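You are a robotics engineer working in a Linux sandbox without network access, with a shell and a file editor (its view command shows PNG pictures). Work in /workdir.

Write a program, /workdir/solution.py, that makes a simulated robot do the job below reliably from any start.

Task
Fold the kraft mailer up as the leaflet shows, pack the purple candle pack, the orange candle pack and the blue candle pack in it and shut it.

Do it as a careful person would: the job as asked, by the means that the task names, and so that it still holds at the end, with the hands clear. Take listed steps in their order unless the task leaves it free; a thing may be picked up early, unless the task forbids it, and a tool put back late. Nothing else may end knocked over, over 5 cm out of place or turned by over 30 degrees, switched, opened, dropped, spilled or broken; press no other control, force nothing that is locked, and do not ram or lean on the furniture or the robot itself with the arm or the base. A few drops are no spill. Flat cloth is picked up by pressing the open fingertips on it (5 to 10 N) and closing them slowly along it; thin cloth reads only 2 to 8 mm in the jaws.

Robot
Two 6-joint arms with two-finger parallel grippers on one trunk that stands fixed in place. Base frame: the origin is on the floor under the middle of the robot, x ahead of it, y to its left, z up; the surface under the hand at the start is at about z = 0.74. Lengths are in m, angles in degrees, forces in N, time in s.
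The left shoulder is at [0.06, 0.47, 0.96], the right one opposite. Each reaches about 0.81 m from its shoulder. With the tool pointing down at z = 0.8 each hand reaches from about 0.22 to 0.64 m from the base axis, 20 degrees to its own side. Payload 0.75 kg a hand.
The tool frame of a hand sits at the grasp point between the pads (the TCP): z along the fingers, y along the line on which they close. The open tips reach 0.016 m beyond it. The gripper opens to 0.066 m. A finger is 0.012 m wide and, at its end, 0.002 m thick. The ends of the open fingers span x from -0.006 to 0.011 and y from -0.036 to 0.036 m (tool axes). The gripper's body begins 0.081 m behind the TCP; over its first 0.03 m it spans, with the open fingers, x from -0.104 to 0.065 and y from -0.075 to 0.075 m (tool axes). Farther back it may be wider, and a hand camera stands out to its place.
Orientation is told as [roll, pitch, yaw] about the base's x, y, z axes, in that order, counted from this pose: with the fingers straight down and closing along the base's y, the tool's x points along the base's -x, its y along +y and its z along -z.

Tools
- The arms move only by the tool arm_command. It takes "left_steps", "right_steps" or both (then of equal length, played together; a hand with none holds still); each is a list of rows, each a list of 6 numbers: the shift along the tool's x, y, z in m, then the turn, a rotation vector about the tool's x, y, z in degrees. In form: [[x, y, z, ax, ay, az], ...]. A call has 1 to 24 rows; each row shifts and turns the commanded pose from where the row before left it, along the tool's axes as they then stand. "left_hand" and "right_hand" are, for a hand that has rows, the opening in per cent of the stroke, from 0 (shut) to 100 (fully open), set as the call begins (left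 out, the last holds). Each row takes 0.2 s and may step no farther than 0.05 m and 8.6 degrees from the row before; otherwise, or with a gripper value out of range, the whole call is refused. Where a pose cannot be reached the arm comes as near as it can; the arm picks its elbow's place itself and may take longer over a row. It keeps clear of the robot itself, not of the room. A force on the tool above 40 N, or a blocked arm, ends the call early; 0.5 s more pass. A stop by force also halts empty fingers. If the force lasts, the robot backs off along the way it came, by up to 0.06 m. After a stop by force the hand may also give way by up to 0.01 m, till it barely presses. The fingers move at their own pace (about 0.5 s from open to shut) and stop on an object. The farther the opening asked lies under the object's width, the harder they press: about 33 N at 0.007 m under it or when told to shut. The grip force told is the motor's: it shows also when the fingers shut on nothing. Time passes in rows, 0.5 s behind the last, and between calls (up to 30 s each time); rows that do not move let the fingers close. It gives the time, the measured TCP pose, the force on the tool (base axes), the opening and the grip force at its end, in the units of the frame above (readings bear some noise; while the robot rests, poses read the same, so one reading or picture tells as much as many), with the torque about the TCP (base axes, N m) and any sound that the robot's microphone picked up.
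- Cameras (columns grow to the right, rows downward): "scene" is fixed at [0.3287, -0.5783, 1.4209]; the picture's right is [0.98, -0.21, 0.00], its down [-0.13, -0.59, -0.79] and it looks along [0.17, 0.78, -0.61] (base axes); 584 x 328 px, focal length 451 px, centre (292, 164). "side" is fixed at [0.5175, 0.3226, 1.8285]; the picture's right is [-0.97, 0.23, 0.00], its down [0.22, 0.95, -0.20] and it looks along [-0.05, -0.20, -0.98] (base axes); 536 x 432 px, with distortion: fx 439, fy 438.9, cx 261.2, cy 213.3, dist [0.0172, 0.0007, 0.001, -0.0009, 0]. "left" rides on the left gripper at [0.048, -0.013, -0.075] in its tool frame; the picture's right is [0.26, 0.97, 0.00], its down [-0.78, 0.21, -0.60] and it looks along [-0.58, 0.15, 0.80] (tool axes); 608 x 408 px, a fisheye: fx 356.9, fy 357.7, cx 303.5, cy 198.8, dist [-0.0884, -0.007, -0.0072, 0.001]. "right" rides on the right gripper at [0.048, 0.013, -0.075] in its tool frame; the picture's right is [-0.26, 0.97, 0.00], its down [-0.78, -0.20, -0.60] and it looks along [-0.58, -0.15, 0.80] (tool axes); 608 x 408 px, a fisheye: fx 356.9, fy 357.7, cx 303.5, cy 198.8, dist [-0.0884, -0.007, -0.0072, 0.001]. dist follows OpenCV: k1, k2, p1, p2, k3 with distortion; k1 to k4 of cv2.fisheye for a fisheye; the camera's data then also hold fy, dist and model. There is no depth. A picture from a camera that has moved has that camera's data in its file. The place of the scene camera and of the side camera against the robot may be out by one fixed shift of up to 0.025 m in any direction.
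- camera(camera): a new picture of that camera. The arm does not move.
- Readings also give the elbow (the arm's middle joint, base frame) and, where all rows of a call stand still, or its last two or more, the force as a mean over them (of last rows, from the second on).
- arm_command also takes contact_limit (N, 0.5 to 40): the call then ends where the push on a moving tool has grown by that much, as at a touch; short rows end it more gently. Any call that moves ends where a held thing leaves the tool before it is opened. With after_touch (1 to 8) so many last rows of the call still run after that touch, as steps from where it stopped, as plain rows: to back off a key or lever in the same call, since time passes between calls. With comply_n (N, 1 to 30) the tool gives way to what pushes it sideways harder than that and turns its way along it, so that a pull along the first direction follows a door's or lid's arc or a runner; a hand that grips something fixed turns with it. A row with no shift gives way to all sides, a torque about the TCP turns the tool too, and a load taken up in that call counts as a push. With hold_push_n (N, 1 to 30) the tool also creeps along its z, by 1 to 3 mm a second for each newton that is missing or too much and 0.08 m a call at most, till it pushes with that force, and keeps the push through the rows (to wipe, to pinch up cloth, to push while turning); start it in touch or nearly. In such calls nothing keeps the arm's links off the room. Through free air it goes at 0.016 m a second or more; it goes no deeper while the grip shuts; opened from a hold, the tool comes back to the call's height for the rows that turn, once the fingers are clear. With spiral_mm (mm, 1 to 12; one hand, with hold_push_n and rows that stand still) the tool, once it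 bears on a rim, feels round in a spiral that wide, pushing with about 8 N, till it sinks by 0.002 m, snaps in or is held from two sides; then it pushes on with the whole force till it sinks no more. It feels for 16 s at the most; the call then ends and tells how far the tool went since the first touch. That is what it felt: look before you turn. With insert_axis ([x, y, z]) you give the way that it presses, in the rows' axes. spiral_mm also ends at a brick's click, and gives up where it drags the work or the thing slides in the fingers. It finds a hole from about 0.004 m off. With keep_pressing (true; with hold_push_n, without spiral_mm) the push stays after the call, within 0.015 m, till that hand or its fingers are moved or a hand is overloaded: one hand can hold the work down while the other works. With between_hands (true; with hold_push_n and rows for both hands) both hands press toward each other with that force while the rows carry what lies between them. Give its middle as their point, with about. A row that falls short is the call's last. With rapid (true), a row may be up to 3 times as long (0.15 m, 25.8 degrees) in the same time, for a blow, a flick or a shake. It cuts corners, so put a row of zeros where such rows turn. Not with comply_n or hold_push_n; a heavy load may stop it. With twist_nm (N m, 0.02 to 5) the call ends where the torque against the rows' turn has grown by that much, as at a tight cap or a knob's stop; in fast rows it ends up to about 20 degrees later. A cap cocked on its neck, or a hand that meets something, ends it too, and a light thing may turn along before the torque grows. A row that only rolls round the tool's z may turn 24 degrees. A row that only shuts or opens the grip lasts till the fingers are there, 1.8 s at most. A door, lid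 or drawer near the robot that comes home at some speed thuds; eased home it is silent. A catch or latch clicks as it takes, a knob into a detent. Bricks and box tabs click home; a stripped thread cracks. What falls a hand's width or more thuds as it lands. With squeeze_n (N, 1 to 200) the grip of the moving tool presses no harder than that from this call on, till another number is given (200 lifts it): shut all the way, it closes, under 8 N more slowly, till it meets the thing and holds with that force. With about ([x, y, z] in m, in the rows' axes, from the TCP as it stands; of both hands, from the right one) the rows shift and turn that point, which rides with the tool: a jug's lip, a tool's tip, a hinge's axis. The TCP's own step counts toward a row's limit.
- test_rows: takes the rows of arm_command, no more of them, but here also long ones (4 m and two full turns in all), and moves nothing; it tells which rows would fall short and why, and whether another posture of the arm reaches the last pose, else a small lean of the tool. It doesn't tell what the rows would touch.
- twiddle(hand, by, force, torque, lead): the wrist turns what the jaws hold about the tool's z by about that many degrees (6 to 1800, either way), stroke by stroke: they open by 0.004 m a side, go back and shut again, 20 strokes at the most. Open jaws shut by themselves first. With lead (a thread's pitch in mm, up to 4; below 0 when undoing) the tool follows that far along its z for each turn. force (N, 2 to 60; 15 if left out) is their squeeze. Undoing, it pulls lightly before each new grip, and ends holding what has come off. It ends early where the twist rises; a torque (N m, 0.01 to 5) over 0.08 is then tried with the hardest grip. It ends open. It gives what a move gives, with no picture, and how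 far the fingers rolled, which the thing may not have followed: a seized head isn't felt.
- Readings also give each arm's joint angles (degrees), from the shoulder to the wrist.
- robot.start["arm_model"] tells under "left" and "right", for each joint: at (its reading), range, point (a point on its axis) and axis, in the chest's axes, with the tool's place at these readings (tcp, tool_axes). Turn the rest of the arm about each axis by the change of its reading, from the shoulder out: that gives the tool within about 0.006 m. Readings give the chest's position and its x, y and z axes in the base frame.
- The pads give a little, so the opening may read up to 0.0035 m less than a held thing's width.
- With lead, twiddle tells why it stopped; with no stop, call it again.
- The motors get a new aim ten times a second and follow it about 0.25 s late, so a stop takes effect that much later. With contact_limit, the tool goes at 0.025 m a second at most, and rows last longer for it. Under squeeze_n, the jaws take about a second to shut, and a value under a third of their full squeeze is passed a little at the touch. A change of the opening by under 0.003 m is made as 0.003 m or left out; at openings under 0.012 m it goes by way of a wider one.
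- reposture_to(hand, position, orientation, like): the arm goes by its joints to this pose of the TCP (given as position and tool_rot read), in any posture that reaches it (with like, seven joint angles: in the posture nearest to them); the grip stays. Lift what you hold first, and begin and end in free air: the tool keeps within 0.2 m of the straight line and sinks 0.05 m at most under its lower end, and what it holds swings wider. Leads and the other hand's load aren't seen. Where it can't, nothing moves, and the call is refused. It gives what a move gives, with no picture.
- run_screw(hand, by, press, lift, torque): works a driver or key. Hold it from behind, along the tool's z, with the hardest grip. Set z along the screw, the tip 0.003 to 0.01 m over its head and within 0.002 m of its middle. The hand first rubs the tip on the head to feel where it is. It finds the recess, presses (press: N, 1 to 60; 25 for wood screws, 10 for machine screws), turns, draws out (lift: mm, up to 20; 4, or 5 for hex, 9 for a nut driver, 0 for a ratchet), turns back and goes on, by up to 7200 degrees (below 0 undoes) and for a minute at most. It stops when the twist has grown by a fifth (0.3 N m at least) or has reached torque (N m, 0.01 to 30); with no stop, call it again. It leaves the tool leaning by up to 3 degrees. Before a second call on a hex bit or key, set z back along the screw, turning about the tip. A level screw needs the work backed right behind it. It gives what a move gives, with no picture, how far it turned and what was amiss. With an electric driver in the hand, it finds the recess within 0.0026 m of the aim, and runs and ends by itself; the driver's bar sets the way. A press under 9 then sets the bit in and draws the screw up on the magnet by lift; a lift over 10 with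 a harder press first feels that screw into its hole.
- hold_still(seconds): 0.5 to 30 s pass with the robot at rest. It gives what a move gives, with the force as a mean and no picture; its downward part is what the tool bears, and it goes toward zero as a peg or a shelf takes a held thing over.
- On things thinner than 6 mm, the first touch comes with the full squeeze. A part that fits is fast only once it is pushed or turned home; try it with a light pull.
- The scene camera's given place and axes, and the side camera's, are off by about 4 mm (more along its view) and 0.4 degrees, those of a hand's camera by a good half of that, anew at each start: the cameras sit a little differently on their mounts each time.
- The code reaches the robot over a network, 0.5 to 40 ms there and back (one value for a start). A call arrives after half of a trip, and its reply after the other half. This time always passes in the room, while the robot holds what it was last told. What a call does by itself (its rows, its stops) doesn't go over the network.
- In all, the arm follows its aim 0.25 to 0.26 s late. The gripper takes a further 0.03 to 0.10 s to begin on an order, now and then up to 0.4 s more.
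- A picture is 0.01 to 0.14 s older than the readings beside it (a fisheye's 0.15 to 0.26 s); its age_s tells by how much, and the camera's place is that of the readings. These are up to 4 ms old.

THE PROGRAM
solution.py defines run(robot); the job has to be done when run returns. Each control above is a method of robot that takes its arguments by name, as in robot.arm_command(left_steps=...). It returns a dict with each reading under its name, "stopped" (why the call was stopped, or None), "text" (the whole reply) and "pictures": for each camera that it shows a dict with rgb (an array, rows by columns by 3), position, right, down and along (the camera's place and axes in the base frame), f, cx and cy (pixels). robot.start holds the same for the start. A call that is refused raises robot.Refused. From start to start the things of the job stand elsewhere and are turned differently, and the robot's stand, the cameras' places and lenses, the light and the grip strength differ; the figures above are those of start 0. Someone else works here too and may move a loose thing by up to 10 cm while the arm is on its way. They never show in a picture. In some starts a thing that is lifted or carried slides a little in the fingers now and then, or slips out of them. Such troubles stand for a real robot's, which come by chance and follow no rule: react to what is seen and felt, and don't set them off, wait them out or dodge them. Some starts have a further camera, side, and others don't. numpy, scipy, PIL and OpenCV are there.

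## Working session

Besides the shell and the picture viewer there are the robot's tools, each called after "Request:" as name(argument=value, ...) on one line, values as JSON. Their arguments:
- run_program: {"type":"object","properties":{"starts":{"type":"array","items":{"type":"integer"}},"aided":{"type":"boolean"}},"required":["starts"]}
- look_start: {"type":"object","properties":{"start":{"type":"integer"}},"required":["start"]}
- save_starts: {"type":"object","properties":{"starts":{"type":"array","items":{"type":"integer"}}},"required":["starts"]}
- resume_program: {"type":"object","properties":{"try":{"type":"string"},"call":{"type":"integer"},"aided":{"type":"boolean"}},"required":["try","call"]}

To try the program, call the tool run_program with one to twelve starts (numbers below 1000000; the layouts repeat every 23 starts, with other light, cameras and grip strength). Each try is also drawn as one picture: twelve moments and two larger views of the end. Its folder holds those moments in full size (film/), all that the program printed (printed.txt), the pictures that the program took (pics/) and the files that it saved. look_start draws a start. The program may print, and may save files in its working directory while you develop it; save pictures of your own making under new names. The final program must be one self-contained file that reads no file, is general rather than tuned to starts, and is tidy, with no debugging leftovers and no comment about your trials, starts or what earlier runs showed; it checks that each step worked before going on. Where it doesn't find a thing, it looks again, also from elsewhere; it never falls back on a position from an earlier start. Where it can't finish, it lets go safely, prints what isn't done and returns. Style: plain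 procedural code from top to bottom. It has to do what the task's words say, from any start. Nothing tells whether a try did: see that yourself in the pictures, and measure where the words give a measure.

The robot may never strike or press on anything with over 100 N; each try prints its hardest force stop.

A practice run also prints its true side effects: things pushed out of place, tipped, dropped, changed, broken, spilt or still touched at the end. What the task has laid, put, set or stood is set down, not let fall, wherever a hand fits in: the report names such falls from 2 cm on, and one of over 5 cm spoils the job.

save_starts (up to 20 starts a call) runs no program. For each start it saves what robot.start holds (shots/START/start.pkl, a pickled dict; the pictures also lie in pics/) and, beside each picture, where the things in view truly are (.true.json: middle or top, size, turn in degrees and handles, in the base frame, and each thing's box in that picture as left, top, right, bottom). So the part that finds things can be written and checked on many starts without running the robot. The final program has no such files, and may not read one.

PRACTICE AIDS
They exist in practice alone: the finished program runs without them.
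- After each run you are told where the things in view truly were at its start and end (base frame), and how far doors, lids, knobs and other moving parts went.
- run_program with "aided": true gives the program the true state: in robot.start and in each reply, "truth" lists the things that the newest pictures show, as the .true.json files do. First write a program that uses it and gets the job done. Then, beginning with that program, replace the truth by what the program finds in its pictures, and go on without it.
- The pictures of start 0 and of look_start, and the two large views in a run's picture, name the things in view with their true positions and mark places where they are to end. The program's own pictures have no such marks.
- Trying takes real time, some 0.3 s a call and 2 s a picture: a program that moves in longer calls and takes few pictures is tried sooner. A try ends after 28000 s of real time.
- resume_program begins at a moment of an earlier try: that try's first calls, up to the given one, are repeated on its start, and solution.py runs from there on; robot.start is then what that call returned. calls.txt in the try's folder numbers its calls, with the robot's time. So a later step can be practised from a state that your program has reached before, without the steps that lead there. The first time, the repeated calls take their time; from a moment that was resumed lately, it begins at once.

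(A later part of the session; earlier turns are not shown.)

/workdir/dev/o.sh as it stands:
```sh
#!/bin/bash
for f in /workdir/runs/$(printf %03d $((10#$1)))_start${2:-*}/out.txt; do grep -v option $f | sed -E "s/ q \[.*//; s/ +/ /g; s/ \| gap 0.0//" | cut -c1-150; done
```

Request:
run_program(starts=[2,5,9,14,18,0], aided=true)

```text
start 2: the program ran to its end; ended at 1488 s after 1089 calls; force stops 0; side effects: none; picture: runs/086_start2/film.png
truly, at the start (base frame, m): kraft mailer middle [0.355, 0.121, 0.741], turned -125.0 degrees; candle pack middle [0.317, -0.311, 0.787], turned -90.0 degrees; kraft mailer inside top [0.358, 0.119, 0.743], turned -125.0 degrees; candle pack middle [0.381, -0.311, 0.787], turned -90.0 degrees; candle pack middle [0.445, -0.311, 0.787], turned -90.0 degrees; order rack middle [0.381, -0.311, 0.756], turned -90.0 degrees; kraft mailer right outer wall middle [0.278, 0.009, 0.741], turned to -0.0 degrees (shut 90.0, open 0.0); kraft mailer right front ear middle [0.215, 0.067, 0.741], turned to -0.0 degrees (shut 90.0, open 0.0); kraft mailer right wall top middle [0.257, -0.021, 0.741], turned to -0.0 degrees (shut 90.0, open 0.0); kraft mailer front wall middle [0.284, 0.17, 0.741], turned to 0.0 degrees (shut 90.0, open 0.0); kraft mailer right back ear middle [0.355, -0.029, 0.741], turned to 0.0 degrees (shut 90.0, open 0.0); kraft mailer right inner wall middle [0.237, -0.05, 0.741], turned to 0.0 degrees (shut 90.0, open 0.0); kraft mailer back wall middle [0.426, 0.072, 0.741], turned to -0.0 degrees (shut 90.0, open 0.0); kraft mailer right lid wing middle [0.43, -0.072, 0.741], turned to 0.0 degrees (shut 90.0, open 0.0); red t-shirt middle [0.67, -0.457, 0.767], its own corners (two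 of the hem, then the upper outer ends) [[0.644, -0.534, 0.745], [0.567, -0.38, 0.745], [0.695, -0.393, 0.745], [0.683, -0.478, 0.745]], the middle of its top edge [0.697, -0.39, 0.746], 19% lying open; kraft mailer left front ear middle [0.355, 0.271, 0.741], turned to -0.0 degrees (shut 90.0, open 0.0)
truly, at the end (base frame, m): kraft mailer middle [0.329, 0.212, 0.741], turned -97.0 degrees; candle pack middle [0.345, 0.266, 0.768], turned -6.0 degrees; candle pack middle [0.32, 0.159, 0.751], turned -10.0 degrees; kraft mailer left lid wing middle [0.338, 0.304, 0.825], turned to 88.9 degrees (shut 90.0, open 0.0); kraft mailer left wall top middle [0.341, 0.311, 0.806], turned to 90.7 degrees (shut 90.0, open 0.0); kraft mailer tuck flap middle [0.281, 0.217, 0.862], turned to 76.8 degrees (shut 90.0, open 0.0); kraft mailer right lid wing middle [0.316, 0.122, 0.825], turned to 93.9 degrees (shut 90.0, open 0.0); kraft mailer lid middle [0.343, 0.21, 0.842], turned to 45.5 degrees (shut 90.0, open 0.0); kraft mailer right wall top middle [0.317, 0.112, 0.806], turned to 92.1 degrees (shut 90.0, open 0.0); kraft mailer left outer wall middle [0.341, 0.315, 0.774], turned to 89.6 degrees (shut 90.0, open 0.0); kraft mailer right outer wall middle [0.316, 0.109, 0.774], turned to 89.6 degrees (shut 90.0, open 0.0); kraft mailer right inner wall middle [0.317, 0.116, 0.774], turned to 87.2 degrees (shut 90.0, open 0.0); kraft mailer front wall middle [0.275, 0.218, 0.774], turned to 90.1 degrees (shut 90.0, open 0.0); kraft mailer back wall middle [0.382, 0.205, 0.774], turned to 91.2 degrees (shut 90.0, open 0.0); order rack middle [0.38, -0.311, 0.756], turned -91.0 degrees
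truly, parts that move: kraft mailer right outer wall turns from 90 (shut) to 0 (open) degrees: -0 at the start, -3.6 to 90.6 on the way, 89.6 at the end; kraft mailer right front ear turns from 90 (shut) to 0 (open) degrees: -0 at the start, -24.6 to 172 on the way, 89.5 at the end; kraft mailer right wall top turns from 90 (shut) to 0 (open) degrees: -0 at the start, -0 to 99 on the way, 92.1 at the end; kraft mailer front wall turns from 90 (shut) to 0 (open) degrees: 0 at the start, -0.5 to 147 on the way, 90.1 at the end; kraft mailer right back ear turns from 90 (shut) to 0 (open) degrees: 0 at the start, -36.5 to 172 on the way, 89.5 at the end; kraft mailer right inner wall turns from 90 (shut) to 0 (open) degrees: 0 at the start, 0 to 113.3 on the way, 87.2 at the end; kraft mailer back wall turns from 90 (shut) to 0 (open) degrees: -0 at the start, -0 to 145.8 on the way, 91.2 at the end; kraft mailer right lid wing turns from 90 (shut) to 0 (open) degrees: 0 at the start, -0.1 to 164.5 on the way, 93.9 at the end

start 5: the program ran to its end; ended at 1694 s after 1213 calls; force stops 0; side effects: none; picture: runs/086_start5/film.png
truly, at the start (base frame, m): kraft mailer middle [0.409, 0.261, 0.741], turned -60.0 degrees; candle pack middle [0.294, -0.068, 0.787], turned -105.0 degrees; kraft mailer inside top [0.413, 0.263, 0.743], turned -60.0 degrees; candle pack middle [0.356, -0.086, 0.787], turned -105.0 degrees; candle pack middle [0.418, -0.103, 0.787], turned -105.0 degrees; order rack middle [0.356, -0.086, 0.756], turned -105.0 degrees; kraft mailer front wall middle [0.335, 0.217, 0.741], turned to 0.0 degrees (shut 90.0, open 0.0); kraft mailer right front ear middle [0.398, 0.111, 0.741], turned to -0.0 degrees (shut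 90.0, open 0.0); kraft mailer left front ear middle [0.273, 0.325, 0.741], turned to -0.0 degrees (shut 90.0, open 0.0); kraft mailer left outer wall middle [0.341, 0.378, 0.741], turned to -0.0 degrees (shut 90.0, open 0.0); kraft mailer back wall middle [0.484, 0.304, 0.741], turned to -0.0 degrees (shut 90.0, open 0.0); kraft mailer right inner wall middle [0.514, 0.082, 0.741], turned to 0.0 degrees (shut 90.0, open 0.0); kraft mailer right outer wall middle [0.478, 0.143, 0.741], turned to -0.0 degrees (shut 90.0, open 0.0); kraft mailer left wall top middle [0.323, 0.409, 0.741], turned to 0.0 degrees (shut 90.0, open 0.0); kraft mailer right wall top middle [0.496, 0.112, 0.741], turned to 0.0 degrees (shut 90.0, open 0.0); kraft mailer left back ear middle [0.42, 0.411, 0.741], turned to 0.0 degrees (shut 90.0, open 0.0)
truly, at the end (base frame, m): kraft mailer middle [0.404, 0.183, 0.741], turned -93.0 degrees; kraft mailer left wall top middle [0.41, 0.283, 0.806], turned to 90.9 degrees (shut 90.0, open 0.0); kraft mailer right wall top middle [0.398, 0.083, 0.807], turned to 89.9 degrees (shut 90.0, open 0.0); kraft mailer left lid wing middle [0.411, 0.272, 0.78], turned to 95.5 degrees (shut 90.0, open 0.0); kraft mailer left outer wall middle [0.41, 0.286, 0.774], turned to 89.6 degrees (shut 90.0, open 0.0); kraft mailer left inner wall middle [0.41, 0.279, 0.774], turned to 88.5 degrees (shut 90.0, open 0.0); kraft mailer lid middle [0.404, 0.183, 0.804], turned to 91.3 degrees (shut 90.0, open 0.0); kraft mailer right outer wall middle [0.397, 0.08, 0.774], turned to 89.6 degrees (shut 90.0, open 0.0); kraft mailer right lid wing middle [0.4, 0.093, 0.78], turned to 95.2 degrees (shut 90.0, open 0.0); kraft mailer right inner wall middle [0.398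, 0.087, 0.775], turned to 89.5 degrees (shut 90.0, open 0.0); order rack middle [0.356, -0.086, 0.756], turned -105.0 degrees; kraft mailer front wall middle [0.349, 0.186, 0.774], turned to 89.2 degrees (shut 90.0, open 0.0); kraft mailer tuck flap middle [0.352, 0.186, 0.773], turned to 88.3 degrees (shut 90.0, open 0.0); kraft mailer back wall middle [0.457, 0.18, 0.774], turned to 91.2 degrees (shut 90.0, open 0.0); red t-shirt middle [0.67, -0.257, 0.767], its own corners (two of the hem, then the upper outer ends) [[0.644, -0.334, 0.745], [0.567, -0.18, 0.745], [0.695, -0.193, 0.745], [0.683, -0.278, 0.745]], the middle of its top edge [0.697, -0.19, 0.746], 19% lying open; plastic tray middle [0.65, -0.27, 0.758], turned -90.0 degrees
truly, parts that move: kraft mailer front wall turns from 90 (shut) to 0 (open) degrees: 0 at the start, -0.1 to 145.5 on the way, 89.2 at the end; kraft mailer right front ear turns from 90 (shut) to 0 (open) degrees: -0 at the start, -36.3 to 172 on the way, 89.6 at the end; kraft mailer left front ear turns from 90 (shut) to 0 (open) degrees: -0 at the start, -22.7 to 172 on the way, 89.5 at the end; kraft mailer left outer wall turns from 90 (shut) to 0 (open) degrees: -0 at the start, -0 to 90.6 on the way, 89.6 at the end; kraft mailer back wall turns from 90 (shut) to 0 (open) degrees: -0 at the start, -0 to 152.4 on the way, 91.2 at the end; kraft mailer right inner wall turns from 90 (shut) to 0 (open) degrees: 0 at the start, 0 to 113.2 on the way, 89.5 at the end; kraft mailer right outer wall turns from 90 (shut) to 0 (open) degrees: -0 at the start, -0 to 90.4 on the way, 89.6 at the end; kraft mailer left wall top turns from 90 (shut) to 0 (open) degrees: 0 at the start, 0 to 99 on the way, 90.9 at the end
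Trouble with creasing the back wall: the left arm cannot follow a move.
Trouble with creasing the front wall: the left hand finds no room to work.

start 9: the program ran to its end; ended at 1622 s after 1061 calls; force stops 0; side effects: none; picture: runs/086_start9/film.png
truly, at the start (base frame, m): kraft mailer middle [0.378, 0.242, 0.741], turned -66.0 degrees; candle pack middle [0.287, -0.087, 0.787], turned -96.0 degrees; kraft mailer inside top [0.381, 0.244, 0.743], turned -66.0 degrees; candle pack middle [0.35, -0.094, 0.787], turned -96.0 degrees; candle pack middle [0.414, -0.101, 0.787], turned -96.0 degrees; order rack middle [0.35, -0.094, 0.756], turned -96.0 degrees; kraft mailer right front ear middle [0.35, 0.095, 0.741], turned to -0.0 degrees (shut 90.0, open 0.0); kraft mailer right inner wall middle [0.461, 0.053, 0.741], turned to 0.0 degrees (shut 90.0, open 0.0); kraft mailer right wall top middle [0.447, 0.085, 0.741], turned to 0.0 degrees (shut 90.0, open 0.0); kraft mailer front wall middle [0.299, 0.207, 0.741], turned to 0.0 degrees (shut 90.0, open 0.0); kraft mailer right outer wall middle [0.433, 0.118, 0.741], turned to -0.0 degrees (shut 90.0, open 0.0); kraft mailer back wall middle [0.457, 0.277, 0.741], turned to -0.0 degrees (shut 90.0, open 0.0); kraft mailer left front ear middle [0.25, 0.321, 0.741], turned to -0.0 degrees (shut 90.0, open 0.0); kraft mailer left outer wall middle [0.323, 0.367, 0.741], turned to -0.0 degrees (shut 90.0, open 0.0); kraft mailer right back ear middle [0.506, 0.163, 0.741], turned to 0.0 degrees (shut 90.0, open 0.0); kraft mailer left back ear middle [0.405, 0.39, 0.741], turned to 0.0 degrees (shut 90.0, open 0.0)
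truly, at the end (base frame, m): kraft mailer middle [0.397, 0.177, 0.741], turned -91.0 degrees; candle pack middle [0.407, 0.142, 0.767], turned 176.0 degrees; kraft mailer inside top [0.401, 0.177, 0.743], turned -91.0 degrees; candle pack middle [0.408, 0.215, 0.768], turned 176.0 degrees; candle pack middle [0.409, 0.203, 0.751], turned 176.0 degrees; kraft mailer left wall top middle [0.399, 0.277, 0.806], turned to 90.8 degrees (shut 90.0, open 0.0); kraft mailer right wall top middle [0.395, 0.077, 0.807], turned to 81.5 degrees (shut 90.0, open 0.0); kraft mailer left lid wing middle [0.4, 0.267, 0.78], turned to 95.2 degrees (shut 90.0, open 0.0); kraft mailer left outer wall middle [0.399, 0.281, 0.774], turned to 89.6 degrees (shut 90.0, open 0.0); kraft mailer left inner wall middle [0.399, 0.274, 0.774], turned to 88.5 degrees (shut 90.0, open 0.0); kraft mailer left back ear middle [0.428, 0.277, 0.772], turned to 89.5 degrees (shut 90.0, open 0.0); kraft mailer left front ear middle [0.368, 0.278, 0.773], turned to 89.5 degrees (shut 90.0, open 0.0); kraft mailer lid middle [0.397, 0.177, 0.804], turned to 91.3 degrees (shut 90.0, open 0.0); kraft mailer right outer wall middle [0.395, 0.074, 0.774], turned to 89.6 degrees (shut 90.0, open 0.0); kraft mailer right lid wing middle [0.397, 0.087, 0.78], turned to 93.9 degrees (shut 90.0, open 0.0); kraft mailer right inner wall middle [0.395, 0.081, 0.776], turned to 97.8 degrees (shut 90.0, open 0.0)
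truly, parts that move: kraft mailer right front ear turns from 90 (shut) to 0 (open) degrees: -0 at the start, -34.1 to 172 on the way, 89.5 at the end; kraft mailer right inner wall turns from 90 (shut) to 0 (open) degrees: 0 at the start, 0 to 111.2 on the way, 97.8 at the end; kraft mailer right wall top turns from 90 (shut) to 0 (open) degrees: 0 at the start, -0.1 to 98.8 on the way, 81.5 at the end; kraft mailer front wall turns from 90 (shut) to 0 (open) degrees: 0 at the start, 0 to 145.7 on the way, 89.2 at the end; kraft mailer right outer wall turns from 90 (shut) to 0 (open) degrees: -0 at the start, -0.7 to 90.6 on the way, 89.6 at the end; kraft mailer back wall turns from 90 (shut) to 0 (open) degrees: -0 at the start, -0 to 147.5 on the way, 91.2 at the end; kraft mailer left front ear turns from 90 (shut) to 0 (open) degrees: -0 at the start, -23.1 to 172 on the way, 89.5 at the end; kraft mailer left outer wall turns from 90 (shut) to 0 (open) degrees: -0 at the start, -0 to 90.6 on the way, 89.6 at the end
Trouble with creasing the back wall: the left arm cannot follow a move.
Trouble with rolling a side over: the mailer is not where it was.
Trouble with turning the mailer round: the mailer has moved.

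start 14: the program ran to its end; ended at 1499 s after 1017 calls; force stops 0; side effects: none; picture: runs/086_start14/film.png
truly, at the start (base frame, m): kraft mailer middle [0.46, 0.298, 0.741], turned -55.0 degrees; candle pack middle [0.396, -0.132, 0.787], turned -30.0 degrees; kraft mailer inside top [0.463, 0.301, 0.743], turned -55.0 degrees; candle pack middle [0.429, -0.077, 0.787], turned -30.0 degrees; candle pack middle [0.461, -0.021, 0.787], turned -30.0 degrees; order rack middle [0.429, -0.077, 0.756], turned -30.0 degrees; kraft mailer front wall middle [0.389, 0.249, 0.741], turned to 0.0 degrees (shut 90.0, open 0.0); kraft mailer left front ear middle [0.319, 0.352, 0.741], turned to -0.0 degrees (shut 90.0, open 0.0); kraft mailer right front ear middle [0.46, 0.148, 0.741], turned to -0.0 degrees (shut 90.0, open 0.0); kraft mailer left outer wall middle [0.383, 0.41, 0.741], turned to -0.0 degrees (shut 90.0, open 0.0); kraft mailer right outer wall middle [0.537, 0.186, 0.741], turned to -0.0 degrees (shut 90.0, open 0.0); kraft mailer left wall top middle [0.362, 0.44, 0.741], turned to 0.0 degrees (shut 90.0, open 0.0); kraft mailer back wall middle [0.531, 0.348, 0.741], turned to -0.0 degrees (shut 90.0, open 0.0); kraft mailer right wall top middle [0.557, 0.157, 0.741], turned to 0.0 degrees (shut 90.0, open 0.0); kraft mailer left inner wall middle [0.342, 0.469, 0.741], turned to 0.0 degrees (shut 90.0, open 0.0); kraft mailer left back ear middle [0.46, 0.449, 0.741], turned to 0.0 degrees (shut 90.0, open 0.0)
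truly, at the end (base frame, m): kraft mailer middle [0.394, 0.183, 0.741], turned -91.0 degrees; candle pack middle [0.404, 0.208, 0.751], turned -4.0 degrees; candle pack middle [0.404, 0.219, 0.768], turned -8.0 degrees; candle pack middle [0.401, 0.206, 0.784], turned -9.0 degrees; kraft mailer left wall top middle [0.397, 0.284, 0.807], turned to 90.0 degrees (shut 90.0, open 0.0); kraft mailer right wall top middle [0.392, 0.083, 0.806], turned to 92.4 degrees (shut 90.0, open 0.0); kraft mailer left lid wing middle [0.398, 0.272, 0.78], turned to 97.9 degrees (shut 90.0, open 0.0); kraft mailer left outer wall middle [0.397, 0.287, 0.774], turned to 89.6 degrees (shut 90.0, open 0.0); kraft mailer left inner wall middle [0.397, 0.28, 0.775], turned to 89.4 degrees (shut 90.0, open 0.0); kraft mailer left front ear middle [0.366, 0.284, 0.773], turned to 89.5 degrees (shut 90.0, open 0.0); kraft mailer left back ear middle [0.426, 0.283, 0.772], turned to 89.5 degrees (shut 90.0, open 0.0); kraft mailer lid middle [0.394, 0.183, 0.804], turned to 91.3 degrees (shut 90.0, open 0.0); kraft mailer right outer wall middle [0.392, 0.08, 0.774], turned to 89.6 degrees (shut 90.0, open 0.0); kraft mailer right lid wing middle [0.393, 0.094, 0.78], turned to 95.8 degrees (shut 90.0, open 0.0); kraft mailer right front ear middle [0.361, 0.084, 0.773], turned to 89.5 degrees (shut 90.0, open 0.0); kraft mailer right inner wall middle [0.392, 0.087, 0.774], turned to 87.0 degrees (shut 90.0, open 0.0)
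truly, parts that move: kraft mailer front wall turns from 90 (shut) to 0 (open) degrees: 0 at the start, 0 to 147.4 on the way, 89.2 at the end; kraft mailer left front ear turns from 90 (shut) to 0 (open) degrees: -0 at the start, -27.8 to 172 on the way, 89.5 at the end; kraft mailer right front ear turns from 90 (shut) to 0 (open) degrees: -0 at the start, -26.3 to 172 on the way, 89.5 at the end; kraft mailer left outer wall turns from 90 (shut) to 0 (open) degrees: -0 at the start, -0 to 90.7 on the way, 89.6 at the end; kraft mailer right outer wall turns from 90 (shut) to 0 (open) degrees: -0 at the start, -1.8 to 90.6 on the way, 89.6 at the end; kraft mailer left wall top turns from 90 (shut) to 0 (open) degrees: 0 at the start, 0 to 98.9 on the way, 90 at the end; kraft mailer back wall turns from 90 (shut) to 0 (open) degrees: -0 at the start, -0 to 144.2 on the way, 91.2 at the end; kraft mailer right wall top turns from 90 (shut) to 0 (open) degrees: 0 at the start, -0.1 to 98.8 on the way, 92.4 at the end
Trouble with folding a wing: the mailer is not where it was.

start 18: the program ran to its end; ended at 1506 s after 1072 calls; force stops 0; side effects: none; picture: runs/086_start18/film.png
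truly, at the start (base frame, m): kraft mailer middle [0.335, 0.27, 0.741], turned -73.0 degrees; candle pack middle [0.419, -0.102, 0.787], turned 96.0 degrees; kraft mailer inside top [0.339, 0.272, 0.743], turned -73.0 degrees; candle pack middle [0.355, -0.109, 0.787], turned 96.0 degrees; candle pack middle [0.291, -0.116, 0.787], turned 96.0 degrees; order rack middle [0.355, -0.109, 0.756], turned 96.0 degrees; kraft mailer back wall middle [0.418, 0.296, 0.741], turned to -0.0 degrees (shut 90.0, open 0.0); kraft mailer right back ear middle [0.453, 0.177, 0.741], turned to 0.0 degrees (shut 90.0, open 0.0); kraft mailer lid middle [0.499, 0.32, 0.741], turned to -0.0 degrees (shut 90.0, open 0.0); kraft mailer right outer wall middle [0.375, 0.14, 0.741], turned to -0.0 degrees (shut 90.0, open 0.0); kraft mailer right lid wing middle [0.533, 0.209, 0.741], turned to 0.0 degrees (shut 90.0, open 0.0); kraft mailer right inner wall middle [0.395, 0.072, 0.741], turned to 0.0 degrees (shut 90.0, open 0.0); kraft mailer right wall top middle [0.385, 0.106, 0.741], turned to 0.0 degrees (shut 90.0, open 0.0); kraft mailer front wall middle [0.253, 0.245, 0.741], turned to -0.0 degrees (shut 90.0, open 0.0); kraft mailer left back ear middle [0.381, 0.414, 0.741], turned to 0.0 degrees (shut 90.0, open 0.0); kraft mailer right front ear middle [0.29, 0.127, 0.741], turned to -0.0 degrees (shut 90.0, open 0.0)
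truly, at the end (base frame, m): kraft mailer left wall top middle [0.406, 0.276, 0.806], turned to 90.8 degrees (shut 90.0, open 0.0); kraft mailer left lid wing middle [0.407, 0.265, 0.78], turned to 96.5 degrees (shut 90.0, open 0.0); kraft mailer right wall top middle [0.394, 0.076, 0.806], turned to 92.7 degrees (shut 90.0, open 0.0); kraft mailer left outer wall middle [0.406, 0.279, 0.774], turned to 89.6 degrees (shut 90.0, open 0.0); kraft mailer left inner wall middle [0.406, 0.272, 0.774], turned to 88.5 degrees (shut 90.0, open 0.0); kraft mailer lid middle [0.4, 0.176, 0.804], turned to 91.3 degrees (shut 90.0, open 0.0); kraft mailer right outer wall middle [0.394, 0.072, 0.774], turned to 89.6 degrees (shut 90.0, open 0.0); kraft mailer right lid wing middle [0.396, 0.087, 0.78], turned to 96.8 degrees (shut 90.0, open 0.0); kraft mailer right inner wall middle [0.394, 0.08, 0.774], turned to 86.6 degrees (shut 90.0, open 0.0); kraft mailer front wall middle [0.345, 0.179, 0.774], turned to 89.2 degrees (shut 90.0, open 0.0); kraft mailer tuck flap middle [0.348, 0.179, 0.773], turned to 88.3 degrees (shut 90.0, open 0.0); kraft mailer back wall middle [0.453, 0.173, 0.774], turned to 91.2 degrees (shut 90.0, open 0.0); order rack middle [0.354, -0.111, 0.756], turned 96.0 degrees; red t-shirt middle [0.67, -0.257, 0.767], its own corners (two of the hem, then the upper outer ends) [[0.644, -0.334, 0.745], [0.567, -0.18, 0.745], [0.695, -0.193, 0.745], [0.683, -0.278, 0.745]], the middle of its top edge [0.697, -0.19, 0.746], 19% lying open; plastic tray middle [0.65, -0.27, 0.758], turned -90.0 degrees
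truly, parts that move: kraft mailer back wall turns from 90 (shut) to 0 (open) degrees: -0 at the start, -0 to 150.3 on the way, 91.2 at the end; kraft mailer right back ear turns from 90 (shut) to 0 (open) degrees: 0 at the start, -36.2 to 168.1 on the way, 89.6 at the end; kraft mailer lid turns from 90 (shut) to 0 (open) degrees: -0 at the start, -2.9 to 91.4 on the way, 91.3 at the end; kraft mailer right outer wall turns from 90 (shut) to 0 (open) degrees: -0 at the start, -2.4 to 90.6 on the way, 89.6 at the end; kraft mailer right lid wing turns from 90 (shut) to 0 (open) degrees: 0 at the start, 0 to 166.9 on the way, 96.8 at the end; kraft mailer right inner wall turns from 90 (shut) to 0 (open) degrees: 0 at the start, 0 to 111.2 on the way, 86.6 at the end; kraft mailer right wall top turns from 90 (shut) to 0 (open) degrees: 0 at the start, 0 to 99.1 on the way, 92.7 at the end; kraft mailer front wall turns from 90 (shut) to 0 (open) degrees: -0 at the start, -0 to 149.5 on the way, 89.2 at the end
Trouble with turning the mailer round: the mailer has moved.
Trouble with packing a candle pack: the right arm cannot change its posture: it found no way there; nothing moved.

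start 0: the program ran to its end; ended at 1757 s after 1259 calls; force stops 0; side effects: none; picture: runs/086_start0/film.png
truly, at the start (base frame, m): kraft mailer middle [0.428, 0.267, 0.741], turned -56.0 degrees; candle pack middle [0.304, -0.091, 0.787], turned -89.0 degrees; kraft mailer inside top [0.431, 0.269, 0.743], turned -56.0 degrees; candle pack middle [0.368, -0.09, 0.787], turned -89.0 degrees; candle pack middle [0.432, -0.089, 0.787], turned -89.0 degrees; kraft mailer front wall middle [0.356, 0.218, 0.741], turned to 0.0 degrees (shut 90.0, open 0.0); kraft mailer left front ear middle [0.288, 0.322, 0.741], turned to -0.0 degrees (shut 90.0, open 0.0); kraft mailer right front ear middle [0.427, 0.117, 0.741], turned to -0.0 degrees (shut 90.0, open 0.0); kraft mailer left outer wall middle [0.352, 0.379, 0.741], turned to -0.0 degrees (shut 90.0, open 0.0); kraft mailer right outer wall middle [0.504, 0.154, 0.741], turned to -0.0 degrees (shut 90.0, open 0.0); kraft mailer back wall middle [0.5, 0.315, 0.741], turned to -0.0 degrees (shut 90.0, open 0.0); kraft mailer left wall top middle [0.332, 0.409, 0.741], turned to 0.0 degrees (shut 90.0, open 0.0); order rack middle [0.368, -0.09, 0.756], turned -89.0 degrees; kraft mailer right wall top middle [0.524, 0.124, 0.741], turned to 0.0 degrees (shut 90.0, open 0.0); kraft mailer left back ear middle [0.429, 0.417, 0.741], turned to 0.0 degrees (shut 90.0, open 0.0); kraft mailer right back ear middle [0.568, 0.212, 0.741], turned to 0.0 degrees (shut 90.0, open 0.0)
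truly, at the end (base frame, m): kraft mailer middle [0.414, 0.186, 0.741], turned -97.0 degrees; candle pack middle [0.424, 0.211, 0.751], turned 170.0 degrees; candle pack middle [0.426, 0.207, 0.768], turned 172.0 degrees; candle pack middle [0.422, 0.189, 0.784], turned 169.0 degrees; kraft mailer left lid wing middle [0.422, 0.276, 0.818], turned to 94.6 degrees (shut 90.0, open 0.0); kraft mailer left wall top middle [0.427, 0.285, 0.807], turned to 87.6 degrees (shut 90.0, open 0.0); kraft mailer tuck flap middle [0.356, 0.193, 0.856], turned to 60.2 degrees (shut 90.0, open 0.0); kraft mailer right lid wing middle [0.399, 0.097, 0.818], turned to 94.9 degrees (shut 90.0, open 0.0); kraft mailer right wall top middle [0.402, 0.087, 0.806], turned to 92.4 degrees (shut 90.0, open 0.0); kraft mailer lid middle [0.425, 0.185, 0.837], turned to 53.0 degrees (shut 90.0, open 0.0); kraft mailer left outer wall middle [0.428, 0.289, 0.774], turned to 89.6 degrees (shut 90.0, open 0.0); kraft mailer right outer wall middle [0.401, 0.083, 0.774], turned to 89.6 degrees (shut 90.0, open 0.0); kraft mailer front wall middle [0.361, 0.193, 0.774], turned to 90.9 degrees (shut 90.0, open 0.0); order rack middle [0.367, -0.092, 0.756], turned -89.0 degrees; kraft mailer back wall middle [0.467, 0.179, 0.774], turned to 91.2 degrees (shut 90.0, open 0.0)
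truly, parts that move: kraft mailer front wall turns from 90 (shut) to 0 (open) degrees: 0 at the start, 0 to 149 on the way, 90.9 at the end; kraft mailer left front ear turns from 90 (shut) to 0 (open) degrees: -0 at the start, -31.8 to 172 on the way, 89.5 at the end; kraft mailer right front ear turns from 90 (shut) to 0 (open) degrees: -0 at the start, -42.2 to 172 on the way, 89.5 at the end; kraft mailer left outer wall turns from 90 (shut) to 0 (open) degrees: -0 at the start, -3 to 90.7 on the way, 89.6 at the end; kraft mailer right outer wall turns from 90 (shut) to 0 (open) degrees: -0 at the start, -0 to 90.6 on the way, 89.6 at the end; kraft mailer back wall turns from 90 (shut) to 0 (open) degrees: -0 at the start, -0 to 148.6 on the way, 91.2 at the end; kraft mailer left wall top turns from 90 (shut) to 0 (open) degrees: 0 at the start, 0 to 96.3 on the way, 87.6 at the end; kraft mailer right wall top turns from 90 (shut) to 0 (open) degrees: 0 at the start, 0 to 98.9 on the way, 92.4 at the end
```

```bash
cd /workdir; for s in 2 0; do echo == $s; dev/o.sh 086 $s | sed -n '/MARK wing2/,$p' | grep -v "!!" | cut -c1-125; grep -A12 "MARK tuck" runs/086_start$s/out.txt | grep option | tail -2; done; for s in 5 9 14 18; do echo == $s; dev/o.sh 086 $s | sed -n '/MARK wing2/,$p' | grep -E "LOOK|swept|carried"| cut -c1-110;  grep -A12 "MARK tuck" runs/086_start$s/out.txt | grep option | tail -1; done
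```

```text
== 2
#951 t1310 MARK wing2
#958 t1324 [94] look (404 161 -95) d(-2 1 -0) E(1 3 0) 510 0.92 
#965 t1343 twisted l -8 50 175 | err 2 -2 4 | F -2 -5 5 | gap 7.8
#973 t1352 [95] LOOK (403 159 -94) d(2 -1 0) E(-1 1 -0) 527 0.98 li=1/-0 tu=49 2s
#973 t1352 MARK tuck
#987 t1372 [96] look (415 180 -96) d(-22 10 -2) E(0 0 -0) 769 0.97 
#994 t1378 [97] look (415 180 -96) d(0 0 0) E(0 0 -0) 772 0.97 
#997 t1384 [98] ~swept (411 175 -96) li=23 tu=119
#1008 t1397 [99] ~carried (392 177 -96) li=29 tu=129 Lwi=94
#1013 t1405 home l -31 -18 103 | err -1 21 27 | F -0 11 22 | gap 66.1
#1014 t1405 [100] ~home (376 180 -97) tu=79
#1024 t1413 [101] LOOK (357 205 -100) d(-19 -60 -4) E(-1 0 0) 654 0.98 li=6/5 tu=63/66 3s
#1033 t1425 [102] look (357 206 -100) d(-0 0 -0) E(-1 1 -0) 709 0.96 
#1036 t1431 [103] ~swept (354 200 -100) li=20 tu=119
#1045 t1441 [104] ~carried (345 202 -99) li=41 tu=130
#1049 t1448 home l -31 -24 91 | err -1 14 15 | F -1 4 15 | gap 66.1
#1050 t1448 [105] ~home (339 202 -98) li=56 tu=121
#1058 t1453 [106] LOOK (333 214 -99) d(-4 -25 1) E(-1 -0 -0) 610 0.97 li=28/29 tu=79/77 3s
#1067 t1463 [107] look (334 215 -99) d(-1 1 -0) E(-1 1 -0) 589 0.97 
#1070 t1468 [108] ~swept (340 207 -100) li=47 tu=93
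#1077 t1477 [109] ~carried (344 206 -100) li=68 tu=93
#1080 t1483 home l -31 -30 84 | err -1 8 8 | F -0 4 16 | gap 65.4
#1081 t1483 [110] ~home (335 209 -99) li=79
#1089 t1488 [111] LOOK (331 218 -97) d(-2 -3 2) E(-2 1 0) 677 0.98 li=46/46 tu=78/77 3s
#1089 t1488 FAILED Trouble('shutting the lid did not work') achieve:1842 < do_job:2017 < guarded:2129
#1089 t1488 real 2240
#987 t1372   option (-30, 25, 1) card 7 arm -inf
#987 t1372   option (-30, 25, -1) card 8 arm -inf
== 0
#1126 t1571 MARK wing2
#1133 t1585 [114] look (404 161 -95) d(-2 0 0) E(1 2 0) 292 0.94 
#1137 t1601 twisted l -10 48 175 | err 0 -3 4 | F -2 -4 4 | gap 8.6
#1147 t1612 [115] LOOK (404 159 -95) d(1 0 0) E(0 -1 0) 465 0.91 li=-1/0 tu=49 2s
#1147 t1612 MARK tuck
#1161 t1633 [116] look (413 189 -94) d(-30 7 1) E(1 0 0) 559 0.94 
#1169 t1643 [117] look (413 188 -94) d(0 -1 -0) E(1 0 -0) 566 0.95 
#1172 t1650 [118] ~swept (416 185 -94) li=21 tu=116 Lto=88 Lin=92
#1179 t1659 [119] ~carried (407 185 -93) li=43 tu=128 Lto=88 Lin=92
#1183 t1666 home l -32 -23 91 | err -2 15 15 | F -1 2 14 | gap 66.1
#1184 t1666 [120] ~home (403 187 -93) li=59 tu=114 Lto=88 Lin=92
#1194 t1674 [121] LOOK (390 196 -94) d(-6 -23 0) E(-0 -0 1) 572 0.98 li=31/31 tu=77/75 3s
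#1204 t1693 [122] look (390 197 -94) d(-1 -0 0) E(-0 1 1) 524 0.98 
#1207 t1698 [123] ~swept (403 191 -96) li=55 Lto=88 Lin=92
#1214 t1707 [124] ~carried (407 191 -96) li=71 Lto=88 Lin=92
#1219 t1715 home l -33 -33 79 | err -3 5 2 | F 1 8 15 | gap 65.8
#1220 t1715 [125] ~home (398 192 -94) li=86 tu=58 Lto=88 Lin=92
#1228 t1720 [126] LOOK (389 198 -92) d(-1 -1 2) E(0 1 1) 570 0.93 li=51/51 tu=62/60 3s
#1235 t1728 [127] look (389 198 -92) d(-0 0 -0) E(1 1 1) 489 0.95 
#1238 t1733 [128] ~swept (418 185 -99) li=86 tu=48 Lto=88 Lin=92
#1245 t1743 [129] ~carried (418 185 -99) li=76 Lto=88 Lin=92
#1250 t1752 home l -33 -34 80 | err -3 5 3 | F 1 5 12 | gap 66.0
#1251 t1752 [130] ~home (418 184 -99) li=86 tu=53 Lto=88 Lin=92
#1259 t1756 [131] LOOK (411 189 -97) d(8 22 -5) E(1 0 0) 605 0.97 li=53/53 tu=62/60 3s
#1259 t1756 FAILED Trouble('shutting the lid did not work') achieve:1842 < do_job:2017 < guarded:2129
#1259 t1756 real 2595
#1161 t1633   option (-30, 25, 1) card 7 arm -inf
#1161 t1633   option (-30, 25, -1) card 8 arm -inf
== 5
#1164 t1636 [115] LOOK (410 155 -94) d(4 7 -1) E(-1 -1 -0) 313 0.90 li=5/2 tu=46 2s
#1188 t1668 [118] ~swept (413 181 -95) li=28 tu=117
#1196 t1678 [119] ~carried (411 182 -96) li=53 tu=124
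#1212 t1694 [121] LOOK (410 181 -94) d(1 -11 2) E(-1 0 -1) 780 0.92 li=90/91 tu=82/88 3s
#1178 t1656   option (-30, 25, -1) card 8 arm -inf
== 9
#1017 t1568 [108] LOOK (411 156 -95) d(4 8 -1) E(2 -1 0) 130 0.84 li=1/1 tu=52 Rwi*=93/104 Rto*=92/82 Rin*=88/
#1039 t1598 [111] ~swept (416 173 -95) li=27 tu=113
#1046 t1607 [112] ~carried (411 174 -95) li=54 tu=123
#1061 t1622 [114] LOOK (400 179 -91) d(-2 -20 5) E(0 1 0) 602 0.99 li=87/91 tu=86 Rto*=92/82 Rin*=88/98 2s
#1030 t1587   option (-30, 25, -1) card 3 arm -inf
== 14
#972 t1443 [104] LOOK (400 158 -93) d(-0 2 0) E(1 -1 -0) 134 0.96 li=1/0 tu=49 1s
#994 t1474 [107] ~swept (409 179 -94) li=22 tu=115 Lwi=98
#1001 t1483 [108] ~carried (409 178 -94) li=54 tu=115 Lwi=98
#1016 t1499 [110] LOOK (394 188 -91) d(-3 -16 3) E(1 0 -0) 760 0.98 li=88/91 tu=88 2s
#985 t1463   option (-30, 25, -1) card 8 arm -inf
== 18
#1019 t1450 [101] LOOK (395 159 -95) d(-0 -3 0) E(-3 3 0) 433 0.82 li=5/2 tu=50 2s
#1043 t1482 [104] ~swept (413 171 -95) li=24 tu=115 Rwi=97
#1050 t1490 [105] ~carried (415 170 -95) li=59 tu=114 Rwi=97
#1066 t1506 [107] LOOK (394 183 -93) d(-4 -14 2) E(0 1 0) 610 0.86 li=86/91 tu=83/88 3s
#1033 t1470   option (-30, 25, -1) card 8 arm -inf
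```

```bash
cd /workdir && wc -l src/*.py dev/dbg.py && cat src/e_lid.py src/g_main.py
```

```text
   275 src/a_geom.py
   322 src/b_motion.py
   284 src/c_see.py
   237 src/c_tune.py
   528 src/d_fold.py
    94 src/e_lid.py
    73 src/f_pack.py
   204 src/g_main.py
   187 dev/dbg.py
  2204 total


# ---------------------------------------------------------------- the lid

def twist_flap(flap, bend, options):
    """Slides the fingers over a flap of the lid from its free edge and turns it about its fold."""
    now = job.folds[flap]
    hinge, outward = PANELS[flap][1:3]

    def plan(along_fold, slant, side):
        place = hinge + 11 * outward + along_fold * (Y if flap == WING else X)
        grasp = aim(place, spin(Z, -slant if flap == WING else slant) @ -outward, side * Z)

        def at(angle, gap, back=0):
            pose = backed(panel_frame(flap, {**job.folds, flap: angle}) @ grasp, back)
            return stage(pose, gap, folds={flap: angle}, touch=() if back > 50 else (flap, "lid"))

        left_at = rest_of(bend) + 4
        return ([at(now, 36, 75), at(now, 36)] + [at(angle, 8) for angle in np.linspace(now, bend + 8, 6)]
                + [at(angle, 8) for angle in np.linspace(bend, left_at, 3)] + [at(left_at, 36, 75)])

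    stages = choose("left", options, plan)
    play("left", stages[1:2], 12)
    play("left", stages[2:8], 12)
    wait(4)
    say("twisted", "left")
    play("left", stages[8:], 15)
    job.folds[flap] = rest_of(bend)


def pinch_wing(bend=166):
    """Sweeps the wing round with one finger and pinches it against the lid, so that it springs back to just over square."""
    now = job.folds[WING]

    def plan(slant, side):
        def at(x, height, gap, angle):
            along = (cos(slant), -sin(slant), 0)
            pose = aim((x - WING_HINGE, 180, height - gap / 2), along, side * Z)
            return stage(panel_frame("lid", job.folds) @ pose, gap, folds={WING: max(angle, now)}, touch=(WING, "lid"))

        def sweeping(angle, radius=42):
            return at(-radius * cos(angle) - 2 * sin(angle), radius * sin(angle), 58, angle)

        near = sweeping(now - 20)
        pinched = CARD + 30 * np.tan(np.radians(180 - bend))
        return ([stage(backed(near.pose, 45), 58), near] + [sweeping(angle) for angle in np.linspace(now - 10, 90, 5)]
                + [at(30, 41, 58, 126), at(30, 41, 44, 126), at(30, pinched - CARD / 2, pinched, bend), at(30, 41, 50, 126), at(-45, 45, 50, 95)])

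    stages = choose("left", product((15, 25, 35), (1, -1)), plan)
    play("left", stages[1:8], 12)
    play("left", stages[8:9], 12)
    play("left", stages[9:10], 4)
    wait(4)
    say("pinched", "left")
    play("left", stages[10:11], 4)
    play("left", stages[11:], 12)
    job.folds[WING] = 96


def shut_lid(tucked=116):
    """Folds the tuck flap in with one finger and the lid down with the other till the flap is inside, and presses the lid home."""
    lid, now = job.folds["lid"], job.folds["tuck"]

    def plan(x, lean, side):
        def at(lid, tuck, on_tuck, on_lid=58, gap=None, finger=0, tilt=None, push=0):
            folds = {**job.folds, "lid": lid, "tuck": tuck}
            behind = apply(panel_frame("lid", folds), (x, TUCK_HINGE - on_lid, -CARD / 2))
            ahead = apply(panel_frame("tuck", folds), (x, TUCK_HINGE + on_tuck, -CARD / 2))
            across = unit(ahead - behind) if tilt is None else np.array([0, -cos(tilt), sin(tilt)])
            gap = np.linalg.norm(ahead - behind) if gap is None else gap
            middle = ((behind + ahead) / 2, ahead - across * gap / 2, behind + across * gap / 2)[finger]
            pose = aim(middle, spin(across, lean) @ np.cross(across, -X), side * across)
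            return stage(pose, gap, (0, 0, -push), {"lid": lid, "tuck": max(tuck, now)}, ("lid", "tuck"))

        sweep = [at(max(lid, angle), tuck, 44, gap=OPEN, finger=1, tilt=tilt, push=push) for angle, tuck, tilt, push in (
            (0, now - 15, 42, 0), (6, now + 10, 42, 2), (14, 80, 40, 4), (20, 100, 36, 5), (24, tucked, 30, 5))]
        carry = [at(max(lid, angle), tuck, on_tuck, push=6) for angle, tuck, on_tuck in (
            (26, tucked, 44), (34, tucked, 42), (42, tucked, 40), (50, tucked, 38), (58, tucked, 36), (64, tucked - 3, 35), (68, 106, 33))]
        home = [at(angle, 100, 0, on_lid, OPEN, -1, tilt, 6)
                for angle, on_lid, tilt in ((70, 56, -8), (74, 54, 12), (82, 48, 16), (90, 44, 12))]
        return [stage(backed(sweep[0].pose, 45), OPEN)] + sweep + carry + home

    stages = choose("left", product((-30,), (35, 45, 25), (1, -1)), plan)
    play("left", stages[1:4], 8)
    play("left", stages[4:6], 6)
    snap("scene", "swept")
    play("left", stages[6:12], 6)
    snap("scene", "carried")
    play("left", stages[12:], 6)
    press("left", 15)
    say("home", "left")
    snap("scene", "home")
    withdraw("left", 60, 15)
    job.folds.update({"lid": 90, "tuck": 90})


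# ---------------------------------------------------------------- the job

def let_go():
    """Opens the fingers that are at the card and draws them back."""
    job.pinned = False
    for hand, arm in arms.items():
        arm.push = np.zeros(3)
        reposture(hand, joints(hand))
        if arm.load is None and room_around(hand, arm.goal, gap_of(hand), surroundings()) < 12:
            grip(hand, max(gap_of(hand), 24))
            way = trace(hand, arm.goal, [backed(shift(z=6) @ goal_of(hand), 60)], 12)
            drive(hand, way or [])


def achieve(step, done, work, doubts, tries=3):
    """Repeats a piece of work, and a look at the folds that it may change, till it is seen to be done."""
    for attempt in range(tries):
        if done():
            return
        try:
            work(attempt)
        except Trouble as trouble:
            print(f"Trouble with {step}: {trouble}.")
            let_go()
        look(doubts)
    if not done():
        raise Trouble(f"{step} did not work")


def blank_in_reach():
    off = job.box[:3, 3] - (415, 240, TABLE)
    return off[0] < 35 and -45 < off[1] < 60 and best_posture("left", way_to_pinch(EAR, 22) + front_swing())[0] > 2.5


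def slide_blank(attempt):
    askew, by = yaw_of(job.box) + 110, np.array([415, 240, TABLE]) - job.box[:3, 3]
    if abs(askew) > 9:
        by[1] = np.sign(by[1]) * max(abs(by[1]), min(90, 6 * abs(askew)))
    turned = apply(job.box @ turn(Z, -np.clip(askew, -12, 12)), mailer_points(job.folds))
    while by[1] < 90 and (np.abs(apply(invert(job.rack), turned + by)[:, :2]) < (52, 92)).all(1).any():
        by[1] += 10
    if abs(askew) > 9 and -40 < by[1] < 40:
        by[1] = 80
    drag_blank(by * min(1.8, 190 / np.linalg.norm(by)), askew)


def lift_flap(flap, attempt):
    hinge, y, aside = (EAR_HINGE, -78, -30) if flap == EAR else (WING_HINGE, 184, 102)
    pin((125, y), (125, aside))
    raise_edge(-hinge, -149, y, 11 + 2 * attempt, 62 + 4 * attempt)
    job.folds[flap] = 24
    unpin()


def start_front_wall(attempt):
    if job.folds[EAR] < 15:
        achieve("placing the blank", blank_in_reach, slide_blank, {}, 14)
    if attempt or job.folds[EAR] < 15:
        job.folds[EAR] = min(job.folds[EAR], 14)
        achieve("lifting an ear", lambda: job.folds[EAR] > 15, lambda attempt: lift_flap(EAR, attempt), {EAR: (0, 50)})
    swing_front_wall()


def start_back_wall(attempt):
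    job.folds[WING] = min(job.folds[WING], 14)
    achieve("lifting a wing", lambda: job.folds[WING] > 15, lambda attempt: lift_flap(WING, attempt), {WING: (0, 50)})
    swing_back_wall()


def crease_back_wall(attempt):
    if not job.pinned:
        pin((168, 0), (140, 0))
    crease_wall("back", product((-82,), (55, 52, 58), (35,), (135, 142, 130), (0, 180)))


def crease_front_wall(attempt):
    pin((140, 0), (120, 0), force=30)
    crease_wall("front", product((50,), (21, 15), (32, 27), (-100, -112, -88), (270,)))


def fold_walls():
    ears = {end: {f"{side} {end} ear": (-30, 30) for side in SIDES} for end in ENDS}
    achieve("raising the front wall", lambda: job.folds["front"] > 35, start_front_wall, {"front": (0, 80), EAR: (0, 50)})
    mark("front")
    achieve("raising the back wall", lambda: job.folds["back"] > 55, start_back_wall, {"back": (0, 100), "lid": (-15, 15), WING: (-25, 50)})
    mark("back")
    achieve("creasing the back wall", lambda: job.folds["back"] > 87, crease_back_wall, {"back": (60, 110), **ears["back"]})
    achieve("creasing the front wall", lambda: job.folds["front"] > 80, crease_front_wall, {"front": (40, 110), **ears["front"]})
    unpin()
    mark("walls")


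def hold_mailer():
    if job.pinned:
        return
    if job.folds["right inner"] > 70:
        clamp_front()
    else:
        pin((80, 0), (92, 0))


def nudge_wall(end):
    hold_mailer()
    right_wall(end)


def tuck_ear(end):
    hold_mailer()
    (sweep_back_ear if end == "back" else pinch_front_ear)()


def close_side(attempt):
    if not (job.pinned and arms["right"].clamping):
        unpin()
        clamp_front((50, 60, 40))
    roll_side()
    press_side()


def fold_side():
    for end in ("back", "front"):
        ear = f"left {end} ear"
        achieve(f"folding in a {end} ear", lambda: job.folds[ear] > 80, lambda attempt: tuck_ear(end), {end: (65, 100), ear: (-20, 120)})
        achieve(f"righting the {end} wall", lambda: job.folds[end] > 84, lambda attempt: nudge_wall(end), {end: (65, 100), ear: (70, 120)})
    mark("ears")
    achieve("rolling a side over", lambda: job.folds["left inner"] > 75, close_side, dict.fromkeys(ROLL, (0, 100)))
    job.folds.update(zip(ROLL, (90, 92, 88)))
    mark("side")


def bend_wing(attempt):
    hold_mailer()
    if job.folds[WING] < 25:
        twist_flap(WING, 70, product((172,), (15, 25, 35), (1, -1)))
    pinch_wing(166 + 3 * attempt)


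def fold_wing():
    achieve("folding a wing", lambda: job.folds[WING] > 88, bend_wing, {WING: (0, 120), "lid": (-15, 20)})
    mark("wing")


def bend_tuck(attempt):
    hold_mailer()
    twist_flap("tuck", 92 + 6 * attempt, product((-55, -10), (35, 45, 25), (1, -1)))


def turn_mailer(places):
    unpin()
    handed = np.linalg.det(job.box)
    achieve("turning the mailer round", lambda: np.linalg.det(job.box) * handed < 0, lambda attempt: turn_round(*places), {})
    mark("turned")


def place_mailer(place):
    achieve("placing the mailer", lambda: steps_between(job.box, place, 8, 4) < 1, lambda attempt: carry_mailer([place]), {})
    mark("placed")


def pack_one(attempt):
    while arms["right"].load is None:
        if not job.slots:
            raise Trouble("no pack is left in the rack")
        find_rack()
        take_pack(job.slots[0])
        job.slots.pop(0)
    lay_pack(job.packed)
    snap("right", "laid")
    true_packs("right")


def pack_mailer():
    job.slots, job.packed = list(SLOTS), 0
    for layer in range(len(SLOTS)):
        achieve("packing a candle pack", lambda: job.packed > layer, pack_one, {})
    mark("packed")


def close_lid(attempt):
    unpin()
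    park("right")
    shut_lid()


def do_job():
    calibrate()
    find_rack()
    mark("calibrated")
    look()
    fold_walls()
    fold_side()
    turn_mailer(TURN_AWAY)
    fold_side()
    fold_wing()
    turn_mailer(TURN_BACK)
    place_mailer(station(*PACK_PLACE))
    pack_mailer()
    place_mailer(station(*SHUT_PLACE))
    fold_wing()
    achieve("folding the tuck flap", lambda: job.folds["tuck"] > 40, bend_tuck, {"tuck": (0, 70), "lid": (-15, 20)})
    mark("tuck")
    achieve("shutting the lid", lambda: job.folds["lid"] > 85, close_lid, {"lid": (0, 95), "tuck": (30, 100)})
```

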